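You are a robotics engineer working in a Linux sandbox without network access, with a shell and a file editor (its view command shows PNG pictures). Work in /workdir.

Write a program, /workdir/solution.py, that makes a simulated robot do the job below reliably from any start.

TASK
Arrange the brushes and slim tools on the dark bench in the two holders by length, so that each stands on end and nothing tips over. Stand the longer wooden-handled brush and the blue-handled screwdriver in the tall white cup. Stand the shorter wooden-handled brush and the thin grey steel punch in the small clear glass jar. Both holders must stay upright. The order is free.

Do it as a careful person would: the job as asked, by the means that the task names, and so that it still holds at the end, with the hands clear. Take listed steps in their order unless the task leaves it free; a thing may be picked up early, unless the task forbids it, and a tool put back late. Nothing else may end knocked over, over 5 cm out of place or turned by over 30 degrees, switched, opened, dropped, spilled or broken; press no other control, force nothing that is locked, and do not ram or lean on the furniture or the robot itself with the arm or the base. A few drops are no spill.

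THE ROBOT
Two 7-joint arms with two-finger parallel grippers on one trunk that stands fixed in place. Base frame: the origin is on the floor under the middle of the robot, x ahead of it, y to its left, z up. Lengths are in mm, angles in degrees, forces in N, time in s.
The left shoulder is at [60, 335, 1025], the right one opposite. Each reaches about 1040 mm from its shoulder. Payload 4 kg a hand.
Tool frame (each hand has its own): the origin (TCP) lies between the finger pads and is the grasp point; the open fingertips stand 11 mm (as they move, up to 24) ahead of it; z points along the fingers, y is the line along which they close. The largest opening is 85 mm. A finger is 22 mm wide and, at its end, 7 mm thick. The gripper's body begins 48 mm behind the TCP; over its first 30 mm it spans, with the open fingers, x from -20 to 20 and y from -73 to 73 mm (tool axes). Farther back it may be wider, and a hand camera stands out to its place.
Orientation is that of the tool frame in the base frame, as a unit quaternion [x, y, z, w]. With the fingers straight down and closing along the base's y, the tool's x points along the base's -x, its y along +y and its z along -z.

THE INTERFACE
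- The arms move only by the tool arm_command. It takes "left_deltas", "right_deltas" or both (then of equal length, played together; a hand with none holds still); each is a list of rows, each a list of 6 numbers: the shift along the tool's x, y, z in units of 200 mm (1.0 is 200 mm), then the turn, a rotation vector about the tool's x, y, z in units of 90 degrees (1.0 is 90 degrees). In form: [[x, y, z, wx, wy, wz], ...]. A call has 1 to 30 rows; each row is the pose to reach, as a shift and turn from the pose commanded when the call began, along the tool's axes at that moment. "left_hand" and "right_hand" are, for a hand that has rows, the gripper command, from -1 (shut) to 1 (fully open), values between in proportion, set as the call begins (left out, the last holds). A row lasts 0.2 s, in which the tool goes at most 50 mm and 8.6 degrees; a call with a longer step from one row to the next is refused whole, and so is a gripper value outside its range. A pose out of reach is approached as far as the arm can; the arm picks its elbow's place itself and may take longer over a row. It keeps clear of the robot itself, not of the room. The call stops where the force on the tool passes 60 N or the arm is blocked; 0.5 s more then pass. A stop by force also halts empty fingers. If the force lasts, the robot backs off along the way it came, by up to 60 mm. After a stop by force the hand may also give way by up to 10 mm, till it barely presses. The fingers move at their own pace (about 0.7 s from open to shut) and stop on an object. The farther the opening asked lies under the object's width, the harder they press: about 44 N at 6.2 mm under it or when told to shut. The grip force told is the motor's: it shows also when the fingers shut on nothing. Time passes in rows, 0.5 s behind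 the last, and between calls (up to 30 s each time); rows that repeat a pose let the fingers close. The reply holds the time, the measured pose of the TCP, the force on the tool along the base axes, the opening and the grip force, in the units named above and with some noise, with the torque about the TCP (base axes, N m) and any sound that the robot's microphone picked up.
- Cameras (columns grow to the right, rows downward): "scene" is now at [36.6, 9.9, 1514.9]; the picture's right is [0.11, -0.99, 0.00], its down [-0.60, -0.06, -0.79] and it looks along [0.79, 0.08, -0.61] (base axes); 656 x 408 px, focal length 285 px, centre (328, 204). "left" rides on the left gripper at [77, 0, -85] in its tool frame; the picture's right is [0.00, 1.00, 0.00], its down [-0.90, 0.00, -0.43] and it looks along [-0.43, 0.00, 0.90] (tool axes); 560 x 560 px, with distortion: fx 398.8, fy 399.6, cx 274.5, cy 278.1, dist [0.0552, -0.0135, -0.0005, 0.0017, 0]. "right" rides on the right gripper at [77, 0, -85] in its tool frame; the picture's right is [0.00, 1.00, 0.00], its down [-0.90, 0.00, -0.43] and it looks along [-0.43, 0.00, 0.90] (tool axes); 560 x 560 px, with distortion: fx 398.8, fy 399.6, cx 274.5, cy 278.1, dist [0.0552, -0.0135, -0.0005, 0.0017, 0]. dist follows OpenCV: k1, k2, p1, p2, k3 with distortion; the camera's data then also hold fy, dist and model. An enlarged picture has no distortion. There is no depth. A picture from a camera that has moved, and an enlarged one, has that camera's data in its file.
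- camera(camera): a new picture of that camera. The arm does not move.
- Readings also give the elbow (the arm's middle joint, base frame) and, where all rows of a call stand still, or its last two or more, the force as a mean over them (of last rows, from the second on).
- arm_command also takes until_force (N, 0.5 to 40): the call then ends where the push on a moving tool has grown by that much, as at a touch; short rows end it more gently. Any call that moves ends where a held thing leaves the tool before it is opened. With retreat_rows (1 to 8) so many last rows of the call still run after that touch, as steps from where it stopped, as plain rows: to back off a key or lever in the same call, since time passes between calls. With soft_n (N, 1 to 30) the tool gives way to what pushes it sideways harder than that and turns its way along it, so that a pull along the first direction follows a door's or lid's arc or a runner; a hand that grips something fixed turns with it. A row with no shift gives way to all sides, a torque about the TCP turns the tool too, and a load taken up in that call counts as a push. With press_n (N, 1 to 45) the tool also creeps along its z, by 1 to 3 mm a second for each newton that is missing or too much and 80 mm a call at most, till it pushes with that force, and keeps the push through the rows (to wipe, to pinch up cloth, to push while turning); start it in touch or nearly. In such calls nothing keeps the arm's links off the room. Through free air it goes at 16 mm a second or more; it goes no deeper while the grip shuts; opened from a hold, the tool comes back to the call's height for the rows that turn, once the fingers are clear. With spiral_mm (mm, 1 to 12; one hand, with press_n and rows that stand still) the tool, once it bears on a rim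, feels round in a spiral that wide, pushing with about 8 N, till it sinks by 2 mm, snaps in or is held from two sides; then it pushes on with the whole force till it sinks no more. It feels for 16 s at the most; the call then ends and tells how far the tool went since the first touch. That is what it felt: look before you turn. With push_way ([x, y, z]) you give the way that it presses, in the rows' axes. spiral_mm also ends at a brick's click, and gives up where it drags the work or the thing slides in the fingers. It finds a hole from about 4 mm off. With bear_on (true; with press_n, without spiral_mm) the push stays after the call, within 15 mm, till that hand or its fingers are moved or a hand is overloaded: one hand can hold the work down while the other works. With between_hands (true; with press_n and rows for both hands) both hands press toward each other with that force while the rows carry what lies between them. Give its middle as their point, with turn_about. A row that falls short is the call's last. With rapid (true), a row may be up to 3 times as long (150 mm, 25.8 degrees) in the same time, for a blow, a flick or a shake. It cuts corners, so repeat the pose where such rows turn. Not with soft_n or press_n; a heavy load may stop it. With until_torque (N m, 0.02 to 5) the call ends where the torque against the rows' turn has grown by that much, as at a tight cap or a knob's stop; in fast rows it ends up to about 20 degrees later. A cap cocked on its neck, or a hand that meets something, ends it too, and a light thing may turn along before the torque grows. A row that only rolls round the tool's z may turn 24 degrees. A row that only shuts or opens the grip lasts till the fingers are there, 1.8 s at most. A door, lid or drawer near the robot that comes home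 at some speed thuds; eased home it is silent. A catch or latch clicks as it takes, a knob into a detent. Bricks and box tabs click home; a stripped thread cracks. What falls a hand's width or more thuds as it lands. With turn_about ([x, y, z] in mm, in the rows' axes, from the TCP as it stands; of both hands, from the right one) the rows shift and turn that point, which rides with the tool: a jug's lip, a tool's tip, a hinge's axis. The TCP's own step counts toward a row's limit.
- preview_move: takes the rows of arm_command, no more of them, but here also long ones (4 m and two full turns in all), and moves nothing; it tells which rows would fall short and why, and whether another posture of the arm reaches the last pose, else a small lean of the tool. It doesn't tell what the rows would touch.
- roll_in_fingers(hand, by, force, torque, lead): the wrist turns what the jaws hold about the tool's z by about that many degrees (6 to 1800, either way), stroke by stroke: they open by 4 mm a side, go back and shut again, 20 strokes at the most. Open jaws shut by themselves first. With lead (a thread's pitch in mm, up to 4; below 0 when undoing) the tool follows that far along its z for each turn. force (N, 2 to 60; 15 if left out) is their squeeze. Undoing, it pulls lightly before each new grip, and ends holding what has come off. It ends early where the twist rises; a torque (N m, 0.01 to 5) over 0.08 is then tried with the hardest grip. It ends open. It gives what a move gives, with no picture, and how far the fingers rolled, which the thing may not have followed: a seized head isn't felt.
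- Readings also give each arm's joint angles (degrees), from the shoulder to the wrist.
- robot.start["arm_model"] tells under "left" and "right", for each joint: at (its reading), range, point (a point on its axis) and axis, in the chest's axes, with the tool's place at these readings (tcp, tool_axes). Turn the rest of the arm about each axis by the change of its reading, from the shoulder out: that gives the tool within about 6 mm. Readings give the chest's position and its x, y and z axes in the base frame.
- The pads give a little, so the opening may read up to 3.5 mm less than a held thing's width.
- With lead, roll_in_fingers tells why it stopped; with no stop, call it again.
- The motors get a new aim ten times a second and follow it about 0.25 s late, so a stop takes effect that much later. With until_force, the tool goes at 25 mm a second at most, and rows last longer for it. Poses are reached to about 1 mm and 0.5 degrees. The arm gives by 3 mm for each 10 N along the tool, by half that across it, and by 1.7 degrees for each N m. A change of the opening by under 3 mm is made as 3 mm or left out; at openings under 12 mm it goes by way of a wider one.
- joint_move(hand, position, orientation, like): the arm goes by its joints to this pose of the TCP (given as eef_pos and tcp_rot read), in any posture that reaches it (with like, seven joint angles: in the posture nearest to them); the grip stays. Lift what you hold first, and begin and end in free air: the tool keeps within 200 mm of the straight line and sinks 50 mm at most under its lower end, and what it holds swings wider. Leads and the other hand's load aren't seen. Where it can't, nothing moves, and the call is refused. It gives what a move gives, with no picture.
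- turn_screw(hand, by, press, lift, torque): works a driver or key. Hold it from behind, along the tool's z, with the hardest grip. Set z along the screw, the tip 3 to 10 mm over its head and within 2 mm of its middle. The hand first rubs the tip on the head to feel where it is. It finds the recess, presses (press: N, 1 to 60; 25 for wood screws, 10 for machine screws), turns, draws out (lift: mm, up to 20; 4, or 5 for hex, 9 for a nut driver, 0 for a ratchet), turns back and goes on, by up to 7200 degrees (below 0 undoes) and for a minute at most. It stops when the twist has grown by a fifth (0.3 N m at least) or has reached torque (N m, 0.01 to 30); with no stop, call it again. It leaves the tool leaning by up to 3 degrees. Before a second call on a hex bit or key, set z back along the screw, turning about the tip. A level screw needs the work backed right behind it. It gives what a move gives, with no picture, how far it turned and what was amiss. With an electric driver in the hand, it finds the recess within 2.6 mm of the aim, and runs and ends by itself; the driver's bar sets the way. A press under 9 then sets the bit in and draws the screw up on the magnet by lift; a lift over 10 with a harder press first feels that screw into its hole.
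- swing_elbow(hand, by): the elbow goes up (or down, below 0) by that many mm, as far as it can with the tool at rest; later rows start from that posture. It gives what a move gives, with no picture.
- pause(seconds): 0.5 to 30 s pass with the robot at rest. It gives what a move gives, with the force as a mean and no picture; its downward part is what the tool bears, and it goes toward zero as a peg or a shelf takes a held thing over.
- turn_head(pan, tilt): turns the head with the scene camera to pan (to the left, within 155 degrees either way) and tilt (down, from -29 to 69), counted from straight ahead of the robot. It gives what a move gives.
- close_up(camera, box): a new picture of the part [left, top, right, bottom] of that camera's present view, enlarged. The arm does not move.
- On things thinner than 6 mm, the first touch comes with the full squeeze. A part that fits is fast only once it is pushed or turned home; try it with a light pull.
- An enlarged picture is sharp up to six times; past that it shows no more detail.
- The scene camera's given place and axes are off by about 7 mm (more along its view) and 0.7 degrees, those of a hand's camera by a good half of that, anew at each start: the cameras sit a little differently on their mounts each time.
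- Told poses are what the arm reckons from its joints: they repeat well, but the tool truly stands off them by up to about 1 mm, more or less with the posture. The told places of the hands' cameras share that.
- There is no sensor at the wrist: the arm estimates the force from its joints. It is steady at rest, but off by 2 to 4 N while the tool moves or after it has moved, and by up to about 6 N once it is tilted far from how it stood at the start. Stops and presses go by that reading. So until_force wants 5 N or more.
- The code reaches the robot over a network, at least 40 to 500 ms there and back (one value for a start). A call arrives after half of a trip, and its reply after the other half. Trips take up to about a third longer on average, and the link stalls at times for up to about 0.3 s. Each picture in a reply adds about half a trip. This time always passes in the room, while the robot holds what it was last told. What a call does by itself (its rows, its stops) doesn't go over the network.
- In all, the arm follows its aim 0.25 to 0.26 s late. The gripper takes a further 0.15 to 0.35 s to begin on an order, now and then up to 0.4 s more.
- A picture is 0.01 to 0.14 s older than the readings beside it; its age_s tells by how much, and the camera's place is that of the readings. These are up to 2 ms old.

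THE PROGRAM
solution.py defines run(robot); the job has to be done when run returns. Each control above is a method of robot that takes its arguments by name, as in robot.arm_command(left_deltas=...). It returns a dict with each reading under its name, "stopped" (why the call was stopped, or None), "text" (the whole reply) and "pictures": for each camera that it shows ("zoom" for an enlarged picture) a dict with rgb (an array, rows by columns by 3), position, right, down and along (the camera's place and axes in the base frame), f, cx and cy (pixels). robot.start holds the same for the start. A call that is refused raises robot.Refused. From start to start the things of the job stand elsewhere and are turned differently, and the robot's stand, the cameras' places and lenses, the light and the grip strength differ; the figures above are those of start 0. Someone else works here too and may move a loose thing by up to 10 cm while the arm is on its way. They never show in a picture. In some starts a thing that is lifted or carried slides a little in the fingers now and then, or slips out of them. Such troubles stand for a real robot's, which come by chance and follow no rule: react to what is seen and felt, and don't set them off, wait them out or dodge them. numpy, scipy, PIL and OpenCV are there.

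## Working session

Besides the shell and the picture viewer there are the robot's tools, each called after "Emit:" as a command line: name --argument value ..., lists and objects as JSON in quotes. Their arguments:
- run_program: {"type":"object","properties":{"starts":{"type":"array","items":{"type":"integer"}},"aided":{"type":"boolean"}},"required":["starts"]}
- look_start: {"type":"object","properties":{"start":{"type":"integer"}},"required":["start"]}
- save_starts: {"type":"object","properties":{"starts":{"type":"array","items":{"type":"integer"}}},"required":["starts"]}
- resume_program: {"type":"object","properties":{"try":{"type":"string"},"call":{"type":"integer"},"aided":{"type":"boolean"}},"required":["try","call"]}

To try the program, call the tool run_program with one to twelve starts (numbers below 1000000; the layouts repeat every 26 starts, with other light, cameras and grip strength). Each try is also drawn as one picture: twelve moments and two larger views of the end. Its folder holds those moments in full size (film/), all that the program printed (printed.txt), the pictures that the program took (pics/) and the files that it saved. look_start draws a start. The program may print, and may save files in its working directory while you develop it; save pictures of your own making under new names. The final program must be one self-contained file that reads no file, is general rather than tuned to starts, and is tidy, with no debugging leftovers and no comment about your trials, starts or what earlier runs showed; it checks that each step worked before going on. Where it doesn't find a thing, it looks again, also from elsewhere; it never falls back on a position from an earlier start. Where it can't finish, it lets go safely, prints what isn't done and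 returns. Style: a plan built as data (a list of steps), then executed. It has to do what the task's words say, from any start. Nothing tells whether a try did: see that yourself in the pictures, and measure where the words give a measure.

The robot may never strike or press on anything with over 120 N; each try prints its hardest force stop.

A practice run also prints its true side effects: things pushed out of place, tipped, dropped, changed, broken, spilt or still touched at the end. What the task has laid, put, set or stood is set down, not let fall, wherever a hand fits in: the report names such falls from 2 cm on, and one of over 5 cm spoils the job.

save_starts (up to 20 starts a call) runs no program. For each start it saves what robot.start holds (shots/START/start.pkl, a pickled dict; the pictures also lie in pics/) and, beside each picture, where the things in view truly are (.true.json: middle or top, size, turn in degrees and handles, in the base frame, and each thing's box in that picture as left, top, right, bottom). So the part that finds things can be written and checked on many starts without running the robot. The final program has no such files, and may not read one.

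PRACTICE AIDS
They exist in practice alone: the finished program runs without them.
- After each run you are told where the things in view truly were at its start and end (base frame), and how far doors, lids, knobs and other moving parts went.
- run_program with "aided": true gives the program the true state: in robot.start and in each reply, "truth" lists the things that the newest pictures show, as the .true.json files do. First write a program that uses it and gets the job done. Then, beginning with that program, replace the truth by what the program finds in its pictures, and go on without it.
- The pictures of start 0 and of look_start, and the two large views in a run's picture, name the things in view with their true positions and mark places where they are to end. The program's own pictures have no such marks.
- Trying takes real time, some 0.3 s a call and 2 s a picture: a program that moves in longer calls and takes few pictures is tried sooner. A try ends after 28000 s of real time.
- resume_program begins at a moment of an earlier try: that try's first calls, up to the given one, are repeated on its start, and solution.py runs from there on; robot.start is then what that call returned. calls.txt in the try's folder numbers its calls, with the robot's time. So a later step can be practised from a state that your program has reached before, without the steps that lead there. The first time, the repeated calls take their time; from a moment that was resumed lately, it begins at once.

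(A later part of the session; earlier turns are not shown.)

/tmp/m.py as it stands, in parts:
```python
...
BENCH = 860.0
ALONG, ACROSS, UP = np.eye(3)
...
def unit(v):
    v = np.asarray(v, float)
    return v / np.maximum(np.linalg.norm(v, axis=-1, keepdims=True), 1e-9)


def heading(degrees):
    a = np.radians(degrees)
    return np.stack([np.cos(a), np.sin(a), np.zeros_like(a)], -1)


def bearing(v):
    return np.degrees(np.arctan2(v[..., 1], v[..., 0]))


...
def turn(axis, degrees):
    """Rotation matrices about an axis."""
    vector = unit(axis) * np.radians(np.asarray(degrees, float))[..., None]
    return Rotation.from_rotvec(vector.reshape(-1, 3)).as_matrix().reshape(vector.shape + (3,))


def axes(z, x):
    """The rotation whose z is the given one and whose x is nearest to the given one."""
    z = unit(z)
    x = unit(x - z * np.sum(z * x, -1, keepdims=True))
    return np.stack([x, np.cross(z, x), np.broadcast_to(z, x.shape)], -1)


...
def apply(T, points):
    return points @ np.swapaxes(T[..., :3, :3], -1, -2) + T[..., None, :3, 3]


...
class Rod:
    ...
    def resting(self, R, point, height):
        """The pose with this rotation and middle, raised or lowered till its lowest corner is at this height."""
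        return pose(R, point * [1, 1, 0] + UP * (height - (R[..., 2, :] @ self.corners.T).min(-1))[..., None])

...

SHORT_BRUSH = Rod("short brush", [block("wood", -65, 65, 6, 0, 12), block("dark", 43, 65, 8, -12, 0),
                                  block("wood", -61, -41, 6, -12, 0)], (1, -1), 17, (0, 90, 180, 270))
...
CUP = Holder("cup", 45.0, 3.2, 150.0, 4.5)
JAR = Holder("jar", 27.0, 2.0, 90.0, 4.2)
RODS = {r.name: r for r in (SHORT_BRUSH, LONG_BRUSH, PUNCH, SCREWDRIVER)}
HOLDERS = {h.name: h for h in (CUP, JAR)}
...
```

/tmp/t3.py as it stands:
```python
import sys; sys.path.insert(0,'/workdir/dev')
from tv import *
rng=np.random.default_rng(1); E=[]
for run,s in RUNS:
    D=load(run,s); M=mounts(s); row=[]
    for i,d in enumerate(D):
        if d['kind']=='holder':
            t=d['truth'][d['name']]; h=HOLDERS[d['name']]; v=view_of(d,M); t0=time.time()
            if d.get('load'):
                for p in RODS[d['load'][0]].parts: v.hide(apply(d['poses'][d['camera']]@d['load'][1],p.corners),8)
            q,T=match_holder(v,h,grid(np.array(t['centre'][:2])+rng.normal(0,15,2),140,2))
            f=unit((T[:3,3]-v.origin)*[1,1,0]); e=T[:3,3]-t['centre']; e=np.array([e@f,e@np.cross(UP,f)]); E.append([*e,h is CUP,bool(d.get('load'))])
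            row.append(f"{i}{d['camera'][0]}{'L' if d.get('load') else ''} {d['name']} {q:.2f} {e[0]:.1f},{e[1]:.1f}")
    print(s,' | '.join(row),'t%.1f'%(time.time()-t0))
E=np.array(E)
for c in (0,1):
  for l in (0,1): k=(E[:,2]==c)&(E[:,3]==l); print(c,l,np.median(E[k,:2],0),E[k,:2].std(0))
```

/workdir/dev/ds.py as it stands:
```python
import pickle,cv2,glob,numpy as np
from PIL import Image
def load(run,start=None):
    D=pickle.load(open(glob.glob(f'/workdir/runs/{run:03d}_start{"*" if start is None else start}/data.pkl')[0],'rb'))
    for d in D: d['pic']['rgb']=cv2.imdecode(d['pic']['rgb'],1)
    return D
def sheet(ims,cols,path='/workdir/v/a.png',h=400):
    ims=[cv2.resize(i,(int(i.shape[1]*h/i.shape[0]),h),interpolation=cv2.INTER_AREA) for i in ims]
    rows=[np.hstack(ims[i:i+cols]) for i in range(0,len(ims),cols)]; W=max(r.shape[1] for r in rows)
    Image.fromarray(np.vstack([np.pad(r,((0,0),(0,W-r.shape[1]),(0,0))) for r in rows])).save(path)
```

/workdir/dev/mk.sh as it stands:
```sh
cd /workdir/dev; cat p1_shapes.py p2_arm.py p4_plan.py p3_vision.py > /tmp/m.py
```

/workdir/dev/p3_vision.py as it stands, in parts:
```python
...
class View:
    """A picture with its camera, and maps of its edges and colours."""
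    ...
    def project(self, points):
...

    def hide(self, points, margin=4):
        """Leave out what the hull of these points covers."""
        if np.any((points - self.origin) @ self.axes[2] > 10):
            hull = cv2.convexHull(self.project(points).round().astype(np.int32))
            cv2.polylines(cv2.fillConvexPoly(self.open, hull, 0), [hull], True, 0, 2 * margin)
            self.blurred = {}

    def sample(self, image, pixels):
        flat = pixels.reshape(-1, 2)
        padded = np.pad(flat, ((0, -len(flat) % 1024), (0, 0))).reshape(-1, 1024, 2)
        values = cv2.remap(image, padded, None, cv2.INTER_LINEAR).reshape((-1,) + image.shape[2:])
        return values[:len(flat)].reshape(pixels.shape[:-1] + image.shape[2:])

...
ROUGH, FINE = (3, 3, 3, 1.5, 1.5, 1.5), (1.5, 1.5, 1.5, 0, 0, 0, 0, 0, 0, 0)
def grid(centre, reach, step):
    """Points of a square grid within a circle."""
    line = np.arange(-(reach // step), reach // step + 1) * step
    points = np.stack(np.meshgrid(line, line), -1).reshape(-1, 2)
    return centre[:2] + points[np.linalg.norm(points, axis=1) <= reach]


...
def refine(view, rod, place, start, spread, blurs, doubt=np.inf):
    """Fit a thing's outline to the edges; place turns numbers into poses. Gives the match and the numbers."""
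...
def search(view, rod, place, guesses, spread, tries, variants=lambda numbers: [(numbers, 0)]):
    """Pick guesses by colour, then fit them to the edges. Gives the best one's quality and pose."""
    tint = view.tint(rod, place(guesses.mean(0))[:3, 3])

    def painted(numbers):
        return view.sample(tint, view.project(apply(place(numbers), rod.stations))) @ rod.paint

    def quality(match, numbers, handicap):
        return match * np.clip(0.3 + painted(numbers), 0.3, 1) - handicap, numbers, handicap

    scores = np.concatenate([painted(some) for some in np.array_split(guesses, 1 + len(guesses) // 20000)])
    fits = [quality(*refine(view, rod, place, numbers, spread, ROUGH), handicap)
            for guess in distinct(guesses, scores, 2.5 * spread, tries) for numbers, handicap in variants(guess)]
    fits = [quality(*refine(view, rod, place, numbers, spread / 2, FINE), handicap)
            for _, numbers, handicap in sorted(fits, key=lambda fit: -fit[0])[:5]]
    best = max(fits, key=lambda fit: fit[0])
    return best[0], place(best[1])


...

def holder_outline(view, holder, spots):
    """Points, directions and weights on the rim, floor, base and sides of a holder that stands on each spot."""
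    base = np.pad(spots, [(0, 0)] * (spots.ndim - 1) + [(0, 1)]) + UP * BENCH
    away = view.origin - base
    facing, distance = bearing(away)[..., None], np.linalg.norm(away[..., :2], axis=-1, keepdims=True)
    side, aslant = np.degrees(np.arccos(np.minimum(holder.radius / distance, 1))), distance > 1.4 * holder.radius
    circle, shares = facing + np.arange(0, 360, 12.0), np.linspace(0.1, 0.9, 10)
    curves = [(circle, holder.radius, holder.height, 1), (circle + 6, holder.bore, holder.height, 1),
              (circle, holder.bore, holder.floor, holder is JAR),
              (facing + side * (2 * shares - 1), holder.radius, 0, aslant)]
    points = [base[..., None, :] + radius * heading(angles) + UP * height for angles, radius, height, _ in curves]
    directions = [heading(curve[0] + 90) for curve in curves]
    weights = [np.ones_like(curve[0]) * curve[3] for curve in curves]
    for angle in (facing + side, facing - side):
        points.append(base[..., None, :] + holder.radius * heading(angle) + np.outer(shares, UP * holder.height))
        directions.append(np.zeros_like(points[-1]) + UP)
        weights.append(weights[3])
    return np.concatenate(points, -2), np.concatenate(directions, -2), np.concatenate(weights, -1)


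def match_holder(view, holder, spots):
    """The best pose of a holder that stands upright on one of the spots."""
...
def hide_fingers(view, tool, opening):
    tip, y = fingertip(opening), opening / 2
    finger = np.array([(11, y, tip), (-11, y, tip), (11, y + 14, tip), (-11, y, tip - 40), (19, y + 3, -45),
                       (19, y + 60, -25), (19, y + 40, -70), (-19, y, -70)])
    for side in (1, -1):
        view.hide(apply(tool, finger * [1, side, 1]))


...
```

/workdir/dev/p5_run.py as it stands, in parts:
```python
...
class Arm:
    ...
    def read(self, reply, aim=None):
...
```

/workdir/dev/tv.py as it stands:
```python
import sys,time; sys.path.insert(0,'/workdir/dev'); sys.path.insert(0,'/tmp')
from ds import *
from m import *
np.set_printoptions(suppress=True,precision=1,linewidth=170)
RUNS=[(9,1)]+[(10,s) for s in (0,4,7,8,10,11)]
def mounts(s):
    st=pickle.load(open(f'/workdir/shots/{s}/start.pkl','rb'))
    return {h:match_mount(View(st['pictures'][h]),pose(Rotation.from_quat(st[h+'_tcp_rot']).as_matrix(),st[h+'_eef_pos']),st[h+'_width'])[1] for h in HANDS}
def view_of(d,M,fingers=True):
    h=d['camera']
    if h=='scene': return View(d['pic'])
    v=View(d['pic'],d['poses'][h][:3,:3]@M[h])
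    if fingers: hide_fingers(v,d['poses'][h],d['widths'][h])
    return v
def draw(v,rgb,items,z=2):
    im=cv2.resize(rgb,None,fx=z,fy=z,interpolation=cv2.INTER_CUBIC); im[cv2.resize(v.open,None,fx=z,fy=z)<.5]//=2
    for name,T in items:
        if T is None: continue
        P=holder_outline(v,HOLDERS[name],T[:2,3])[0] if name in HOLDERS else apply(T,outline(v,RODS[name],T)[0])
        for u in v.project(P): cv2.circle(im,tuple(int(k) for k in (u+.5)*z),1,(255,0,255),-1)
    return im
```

View /workdir/v/a.png

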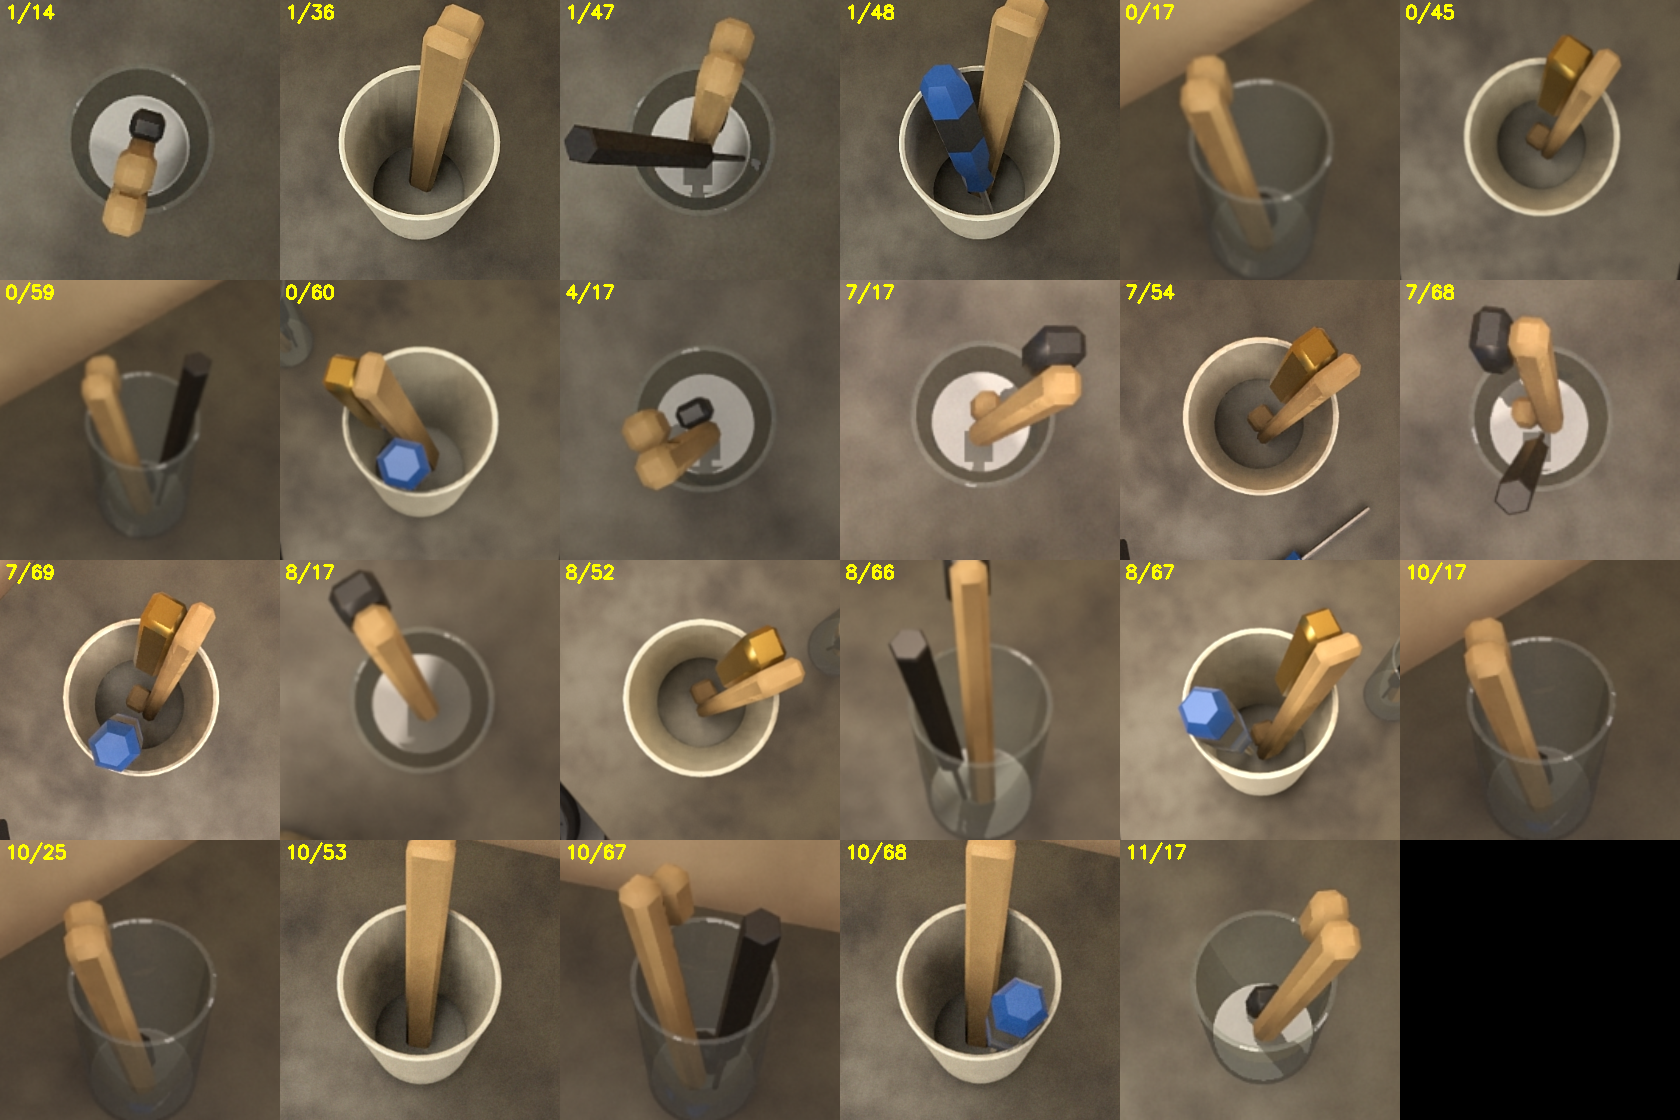

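```bash
cd /workdir && python3 - <<'E'
s=open('dev/p3_vision.py').read()
s=s.replace('''    def hide(self, points, margin=4):
        """Leave out what the hull of these points covers."""
        if np.any((points - self.origin) @ self.axes[2] > 10):
            hull = cv2.convexHull(self.project(points).round().astype(np.int32))
            cv2.polylines(cv2.fillConvexPoly(self.open, hull, 0), [hull], True, 0, 2 * margin)
            self.blurred = {}
''','''    def covered(self, points, margin=1):
        """A map that is 1 within the hull of these points."""
        mask = np.zeros_like(self.open)
        if np.any((points - self.origin) @ self.axes[2] > 10):
            hull = cv2.convexHull(self.project(points).round().astype(np.int32))
            cv2.polylines(cv2.fillConvexPoly(mask, hull, 1), [hull], True, 1, 2 * margin)
        return mask

    def hide(self, mask):
        self.open, self.blurred = self.open * (mask < 0.5), {}
''')
s=s.replace("view.hide(apply(tool, finger * [1, side, 1]))","view.hide(view.covered(apply(tool, finger * [1, side, 1]), 4))")
s=s.replace('''def holder_outline(''','''def match_standing(view, rod, holder, centre):
    """The best pose of a thing that stands in a holder, from where its axis meets the floor and the rim's level."""
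    def place(numbers):
        foot = centre + np.pad(numbers[..., :2], [(0, 0)] * (numbers.ndim - 1) + [(0, 1)])
        up = unit(np.concatenate([numbers[..., 2:4] - numbers[..., :2], 0 * numbers[..., :1] + holder.height], -1))
        R = axes(up, heading(numbers[..., 4])) @ turn(ACROSS, 90 * np.sign(numbers[..., 5]))
        return rod.resting(R, foot + up * rod.length / 2, BENCH + holder.floor)

    def variants(numbers):
        spins = range(0, 360, 45) if len(rod.rolls) > 1 else (0, 30)
        return [(np.array([*numbers[:4], spin, foot]), 0) for spin in spins for foot in rod.feet]

    feet, rims = (grid(np.zeros(2), holder.bore - 3, holder.bore / count) for count in (4.5, 8))
    guesses = np.array([[*foot, *rim, 0, 1] for foot in feet for rim in rims])
    spread = np.array([3, 3, 2, 2, 15, 1e-3])
    return search(view, rod, place, guesses, spread, 3 if len(rod.rolls) > 1 else 10, variants)


def holder_outline(''')
open('dev/p3_vision.py','w').write(s)
E
bash dev/mk.sh; sed -i "s/v.hide(apply(\(.*\)p.corners),8)/v.hide(v.covered(apply(\1p.corners),8))/" /tmp/t3.py
cat > /tmp/t7.py <<'E'
import sys; sys.path.insert(0,'/workdir/dev')
from tv import *
ims=[]
L=len(sys.argv)>1
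for run,s in RUNS:
    D=load(run,s); M=mounts(s)
    for i,d in enumerate(D):
        if d['kind']=='holder' and bool(d.get('load'))==L and d['name'] in d['inside'].values():
            v=view_of(d,M); h=HOLDERS[d['name']]; t0=time.time()
            if L:
                for p in RODS[d['load'][0]].parts: v.hide(v.covered(apply(d['poses'][d['camera']]@d['load'][1],p.corners),8))
            q,H=match_holder(v,h,grid(np.array(d['truth'][d['name']]['centre'][:2]),20,2))
            if h is CUP:
                P=apply(H,h.corners); v.hide(v.covered(P)-v.covered(P[len(P)//2:]))
            items=[]
            for n,hn in d['inside'].items():
                if hn==h.name:
                    t0=time.time(); q,T=match_standing(v,RODS[n],h,H[:3,3]); items.append((n,T)); t=d['truth'].get(n)
                    if t: print(s,i,f"{n:12s} q{q:.2f}",T[:3,3]-t['centre'],'yaw %.0f/%.0f tilt %.0f/%.0f'%(bearing(T[:3,0]),t['yaw'],np.degrees(np.arccos(T[2,2])),t['tilt']),'foot',-np.sign(T[2,0]),-np.sign(d['places'][n][2,0]),'t%.1f'%(time.time()-t0))
            for n in RODS:
                if n not in d['inside'] and (n in ('punch','short brush'))==(h is JAR):
                    print('      absent',n,'q%.2f'%match_standing(v,RODS[n],h,H[:3,3])[0])
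            c=np.array([*H[:2,3],h.top]); u=(2*v.project(c)).astype(int); r=320 if h is CUP else 200
            im=np.pad(draw(v,d['pic']['rgb'],items,2),((r,r),(r,r),(0,0)))[u[1]:u[1]+2*r,u[0]:u[0]+2*r]
            im=cv2.resize(im,(330,330),interpolation=cv2.INTER_AREA); cv2.putText(im,f'{s}/{i}',(5,18),0,.6,(255,255,0),2); ims.append(im)
sheet(ims,6,'/workdir/v/a.png',330)
E
python3 /tmp/t7.py
```

```text
1 14 short brush  q0.39 [-6.4 -0.5 -1.2] yaw 8/8 tilt 108/102 foot 1.0 1.0 t0.6
      absent punch q0.47
1 36 long brush   q0.46 [-3.5  2.  -0.2] yaw -12/165 tilt 82/83 foot -1.0 1.0 t0.7
      absent screwdriver q0.08
1 47 short brush  q0.44 [ 0.3  0.8 -0.2] yaw -176/-176 tilt 83/82 foot 1.0 1.0 t0.7
1 47 punch        q0.67 [-0.6  0.7  0.8] yaw -71/-70 tilt 87/94 foot 1.0 1.0 t0.2
1 48 long brush   q0.33 [-4.3  2.2  5.1] yaw -16/167 tilt 100/76 foot -1.0 1.0 t1.1
1 48 screwdriver  q0.57 [-0.6  0.7  0.3] yaw -140/-141 tilt 109/71 foot 1.0 1.0 t0.5
0 17 short brush  q0.53 [ 1.5 -0.6  0.2] yaw -114/-116 tilt 92/91 foot 1.0 1.0 t1.1
      absent punch q0.12
0 45 long brush   q0.28 [  8.7 -10.6   1. ] yaw 154/-43 tilt 91/89 foot 1.0 -1.0 t0.7
      absent screwdriver q0.12
0 59 short brush  q0.38 [ 7.9 -2.   0.6] yaw 120/-116 tilt 101/91 foot -1.0 1.0 t0.5
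0 59 punch        q0.62 [ 3.6 -4.2 -0.1] yaw 1/37 tilt 85/88 foot 1.0 1.0 t0.2
0 60 long brush   q0.27 [ 6.5 -9.3  0.6] yaw 84/56 tilt 104/80 foot -1.0 -1.0 t0.7
0 60 screwdriver  q0.54 [  1.6 -10.   -1.3] yaw -70/-53 tilt 86/100 foot 1.0 1.0 t0.5
4 17 short brush  q0.29 [-10.9  -3.5   0.3] yaw -70/-70 tilt 89/92 foot 1.0 1.0 t0.6
      absent punch q0.35
7 17 short brush  q0.60 [-0.3  2.3 -1.1] yaw 40/40 tilt 84/84 foot -1.0 -1.0 t0.6
      absent punch q0.30
7 54 long brush   q0.24 [-3.7  2.6 -0.4] yaw 160/-20 tilt 88/88 foot 1.0 -1.0 t0.7
      absent screwdriver q0.11
7 68 short brush  q0.57 [ 0.9 -0.3 -0.8] yaw 49/47 tilt 84/84 foot -1.0 -1.0 t0.5
7 68 punch        q0.43 [ 0.7 -0.   0.4] yaw -7/-7 tilt 81/99 foot 1.0 1.0 t0.2
7 69 long brush   q0.27 [ -5.7 -17.    0. ] yaw 158/-20 tilt 92/88 foot 1.0 -1.0 t0.7
7 69 screwdriver  q0.65 [1.7 2.4 0.4] yaw -7/-33 tilt 85/94 foot 1.0 1.0 t0.3
8 17 short brush  q0.59 [ 0.2 -0.4 -0.4] yaw 54/54 tilt 76/76 foot -1.0 -1.0 t0.6
      absent punch q0.16
8 52 long brush   q0.28 [-11.4   0.5  -1.7] yaw -9/-14 tilt 90/90 foot -1.0 -1.0 t0.7
      absent screwdriver q0.12
8 66 short brush  q0.70 [-0.1 -0.1 -0.4] yaw 55/54 tilt 76/76 foot -1.0 -1.0 t0.6
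8 66 punch        q0.62 [ 0.1  0.2 -0.1] yaw -8/-9 tilt 85/88 foot 1.0 1.0 t0.3
8 67 long brush   q0.39 [-7.4 -2.  -0.6] yaw -5/-14 tilt 89/90 foot -1.0 -1.0 t0.8
8 67 screwdriver  q0.49 [-0.3  9.8  0. ] yaw 37/-16 tilt 82/94 foot 1.0 1.0 t0.5
10 17 short brush  q0.53 [ 0.9 -1.3  0.2] yaw -107/-108 tilt 92/91 foot 1.0 1.0 t0.6
      absent punch q0.16
10 25 short brush  q0.54 [ 0.3 -1.3  0.2] yaw -107/-108 tilt 92/91 foot 1.0 1.0 t0.8
      absent punch q0.10
10 53 long brush   q0.60 [-3.5  0.5 -0.4] yaw 7/-175 tilt 72/74 foot -1.0 1.0 t0.7
      absent screwdriver q0.11
10 67 short brush  q0.44 [-3.4  1.1  0.2] yaw 112/-108 tilt 90/91 foot -1.0 1.0 t0.6
10 67 punch        q0.59 [ 1.5 -0.8  0. ] yaw 60/59 tilt 85/95 foot 1.0 1.0 t0.4
10 68 long brush   q0.54 [-3.7  0.4 -0.5] yaw 7/-175 tilt 72/74 foot -1.0 1.0 t0.7
10 68 screwdriver  q0.51 [ 4.4 -6.   0.4] yaw -25/63 tilt 85/91 foot 1.0 1.0 t0.5
11 17 short brush  q0.42 [-5.4  2.4 -0.4] yaw 120/98 tilt 87/92 foot 1.0 1.0 t0.6
      absent punch q0.20
```

View /workdir/v/a.png

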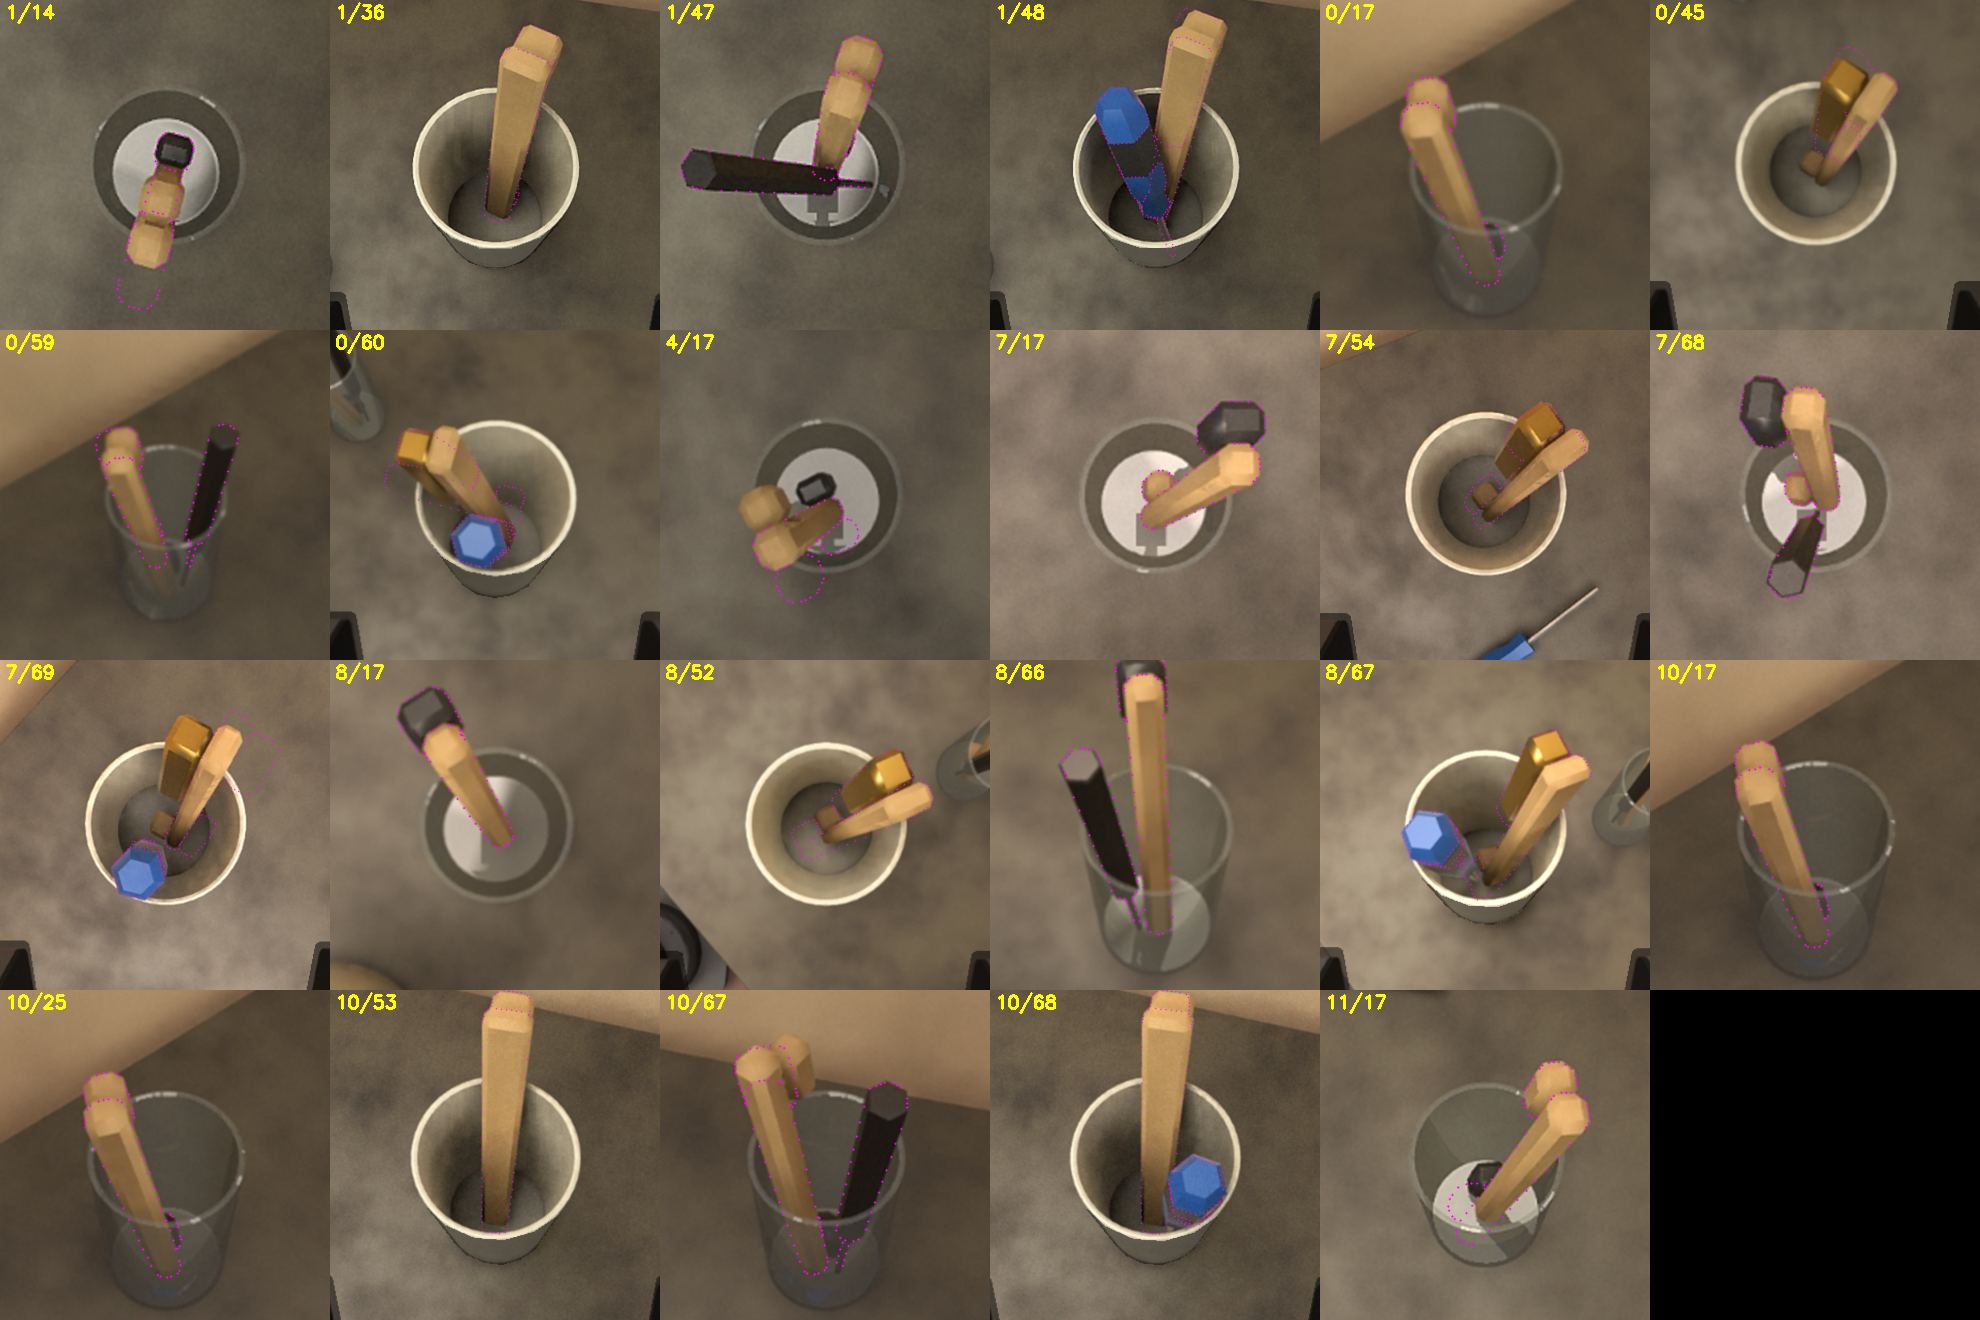

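```bash
cd /workdir && python3 - <<'E'
s=open('dev/p3_vision.py').read()
s=s.replace("return rod.resting(R, foot + up * rod.length / 2, BENCH + holder.floor)","return rod.resting(R, foot + up * rod.length / 2 - R[..., 2] * rod.stations[0, 2], BENCH + holder.floor)")
s=s.replace('''    fits = [quality(*refine(view, rod, place, numbers, spread / 2, FINE), handicap)
            for _, numbers, handicap in sorted(fits, key=lambda fit: -fit[0])[:5]]
''','''    for count, share, blurs in ((10, 0.8, ROUGH), (5, 0.5, FINE)):
        fits = [quality(*refine(view, rod, place, numbers, spread * share, blurs), handicap)
                for _, numbers, handicap in sorted(fits, key=lambda fit: -fit[0])[:count]]
''')
s=s.replace("spread, 3 if len(rod.rolls) > 1 else 10, variants)","spread, 5 if len(rod.rolls) > 1 else 14, variants)")
open('dev/p3_vision.py','w').write(s)
E
bash dev/mk.sh; python3 /tmp/t7.py | grep -v absent; echo; python3 /tmp/t7.py L | grep -v absent
```

```text
1 14 short brush  q0.56 [ 0.1  0.5 -0.3] yaw 9/8 tilt 101/102 foot 1.0 1.0 t1.0
1 36 long brush   q0.48 [-0.1  1.8  0.3] yaw 165/165 tilt 82/83 foot 1.0 1.0 t1.4
1 47 short brush  q0.44 [ 0.3  0.8 -0.2] yaw -176/-176 tilt 83/82 foot 1.0 1.0 t1.0
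1 47 punch        q0.67 [-0.7  0.7  0.8] yaw -71/-70 tilt 88/94 foot 1.0 1.0 t0.3
1 48 long brush   q0.35 [3.  0.9 3.3] yaw 163/167 tilt 81/76 foot 1.0 1.0 t1.1
1 48 screwdriver  q0.57 [-0.6  0.7  0.3] yaw -140/-141 tilt 109/71 foot 1.0 1.0 t0.7
0 17 short brush  q0.53 [ 1.5 -0.6  0.2] yaw -114/-116 tilt 92/91 foot 1.0 1.0 t1.0
0 45 long brush   q0.41 [ 0.7 -0.6  0.4] yaw -46/-43 tilt 90/89 foot -1.0 -1.0 t1.2
0 59 short brush  q0.49 [ 1.  -0.9  0.2] yaw -115/-116 tilt 92/91 foot 1.0 1.0 t1.0
0 59 punch        q0.62 [ 3.6 -4.2 -0.1] yaw 1/37 tilt 84/88 foot 1.0 1.0 t0.3
0 60 long brush   q0.33 [ 1.7 -1.4  1. ] yaw -142/56 tilt 88/80 foot 1.0 -1.0 t1.5
0 60 screwdriver  q0.53 [ 2.  -1.5  0.3] yaw -54/-53 tilt 85/100 foot 1.0 1.0 t0.5
4 17 short brush  q0.57 [ 1.1 -1.1  0.1] yaw -69/-70 tilt 92/92 foot 1.0 1.0 t1.1
7 17 short brush  q0.58 [-0.3  2.3 -1. ] yaw 40/40 tilt 84/84 foot -1.0 -1.0 t1.1
7 54 long brush   q0.35 [0.5 0.1 0.3] yaw -19/-20 tilt 90/88 foot -1.0 -1.0 t1.4
7 68 short brush  q0.58 [ 0.8 -0.3 -0.8] yaw 49/47 tilt 84/84 foot -1.0 -1.0 t1.2
7 68 punch        q0.45 [0.6 0.1 0.4] yaw -9/-7 tilt 83/99 foot 1.0 1.0 t0.5
7 69 long brush   q0.35 [-0.1 -0.8  0.2] yaw -18/-20 tilt 89/88 foot -1.0 -1.0 t1.3
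7 69 screwdriver  q0.63 [ 0.8 -1.3  0.4] yaw -41/-33 tilt 90/94 foot 1.0 1.0 t0.6
8 17 short brush  q0.61 [ 0.4 -0.5 -0.4] yaw 54/54 tilt 76/76 foot -1.0 -1.0 t1.1
8 52 long brush   q0.42 [-0.2 -0.2  0.6] yaw -15/-14 tilt 91/90 foot -1.0 -1.0 t1.3
8 66 short brush  q0.69 [-0.2 -0.  -0.4] yaw 54/54 tilt 76/76 foot -1.0 -1.0 t1.1
8 66 punch        q0.59 [-0.2  0.4 -0.1] yaw -8/-9 tilt 86/88 foot 1.0 1.0 t0.4
8 67 long brush   q0.49 [-0.4 -0.6  0.8] yaw -16/-14 tilt 91/90 foot -1.0 -1.0 t1.4
8 67 screwdriver  q0.48 [-0.1 10.2 -0.1] yaw 38/-16 tilt 82/94 foot 1.0 1.0 t0.6
10 17 short brush  q0.53 [ 0.9 -1.3  0.2] yaw -107/-108 tilt 92/91 foot 1.0 1.0 t1.2
10 25 short brush  q0.54 [ 0.3 -1.3  0.2] yaw -107/-108 tilt 92/91 foot 1.0 1.0 t1.1
10 53 long brush   q0.60 [-3.5  0.4 -0.4] yaw 7/-175 tilt 72/74 foot -1.0 1.0 t1.6
10 67 short brush  q0.61 [ 1.5 -1.3  0.2] yaw -109/-108 tilt 92/91 foot 1.0 1.0 t1.0
10 67 punch        q0.59 [ 1.5 -0.8  0. ] yaw 60/59 tilt 89/95 foot 1.0 1.0 t0.4
10 68 long brush   q0.53 [-3.7  0.4 -0.5] yaw 7/-175 tilt 72/74 foot -1.0 1.0 t1.1
10 68 screwdriver  q0.51 [ 5.5 -1.2  0.3] yaw 16/63 tilt 85/91 foot 1.0 1.0 t0.6
11 17 short brush  q0.63 [ 0.1 -0.8 -0. ] yaw 98/98 tilt 92/92 foot 1.0 1.0 t1.1

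1 20 short brush  q0.55 [ 2.7  0.5 -0.3] yaw 8/8 tilt 102/102 foot 1.0 1.0 t1.1
1 42 long brush   q0.44 [0.1 1.6 0.3] yaw 160/165 tilt 83/83 foot 1.0 1.0 t1.4
0 24 short brush  q0.50 [ 0.9 -0.5  0.1] yaw -116/-116 tilt 91/91 foot 1.0 1.0 t1.1
0 52 long brush   q0.52 [-0.2 -0.1  0.7] yaw -47/-43 tilt 91/89 foot -1.0 -1.0 t1.2
7 24 short brush  q0.69 [ 0.6 -1.1 -1.2] yaw 41/40 tilt 84/84 foot -1.0 -1.0 t1.2
7 61 long brush   q0.58 [-1.  -1.9  0.4] yaw -19/-20 tilt 90/88 foot -1.0 -1.0 t1.2
8 31 short brush  q0.69 [-0.1  0.3 -0.3] yaw 55/54 tilt 77/76 foot -1.0 -1.0 t1.0
8 59 long brush   q0.59 [-0.8 -0.4  0.9] yaw -19/-14 tilt 92/90 foot -1.0 -1.0 t1.2
10 32 short brush  q0.67 [ 2.2 -0.1  0.2] yaw -108/-108 tilt 92/91 foot 1.0 1.0 t1.1
10 60 long brush   q0.56 [ 1.2 -2.3  3.9] yaw -170/-175 tilt 78/74 foot 1.0 1.0 t1.4
```

```bash
cd /workdir
cat >> dev/p3_vision.py <<'E'


def bench_outline(view):
    """Corners (x, y) of the bench top: the evenly coloured patch round the middle of the head camera's picture."""
    points = np.dstack(np.meshgrid(np.arange(0, 1600, 8.0), np.arange(-1400, 1400, 8.0), BENCH))
    pixels = view.project(points)
    colours = view.sample(cv2.medianBlur(view.colours, 3), pixels)
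    middle = np.all(np.abs(pixels - view.centre) < [60, 25], -1)
    even = np.all(np.abs(colours - np.median(colours[middle], 0)) < [0.4, 0.06, 0.09], -1)
    even = cv2.morphologyEx(even.astype(np.uint8), cv2.MORPH_OPEN, np.ones((7, 7)))
    patches = cv2.connectedComponents(even, connectivity=4)[1]
    patch = patches == np.argmax(np.bincount(patches[middle], even[middle]))
    return cv2.convexHull(points[patch][:, :2].astype(np.float32))
E
bash dev/mk.sh; cat > /tmp/t8.py <<'E'
import sys; sys.path.insert(0,'/workdir/dev')
from tv import *
ims=[]
pics=[load(run,s)[0]['pic'] for run,s in RUNS]+[pickle.load(open(f'/workdir/shots/{s}/start.pkl','rb'))['pictures']['scene'] for s in (2,3,5,6,9,12)]
for p in pics[:12]:
    v=View(p); P=bench_outline(v)[:,0]
    im=p['rgb'].copy(); cv2.polylines(im,[v.project(np.c_[P,np.full(len(P),BENCH)]).astype(np.int32)],True,(255,0,255),1); ims.append(im)
    print(cv2.minAreaRect(P))
sheet(ims,3,'/workdir/v/a.png',408)
E
python3 /tmp/t8.py
```

```text
((764.0, -444.0), (1912.0, 600.0), 90.0)
((791.912841796875, -300.31146240234375), (616.3905639648438, 1690.6407470703125), 0.3183065950870514)
((760.0, -152.0), (1296.0, 576.0), 90.0)
((910.0001220703125, 141.9998779296875), (639.2244873046875, 2002.5263671875), 45.0)
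((774.8563232421875, -432.53973388671875), (643.5349731445312, 1951.908447265625), 1.4625532627105713)
((759.127197265625, -191.62506103515625), (588.012451171875, 1332.3321533203125), 0.49821165204048157)
((756.6814575195312, -303.19775390625), (1624.90673828125, 622.2637939453125), 88.93909454345703)
((838.2843017578125, 234.79367065429688), (613.7151489257812, 617.4475708007812), 88.72696685791016)
((720.0, -116.0), (1224.0, 592.0), 90.0)
((698.0870361328125, -439.30157470703125), (1789.8597412109375, 578.58251953125), 89.53419494628906)
((712.0, -260.0), (1640.0, 608.0), 90.0)
((715.9999389648438, -372.0), (615.9998779296875, 1815.999755859375), 0.0)
```

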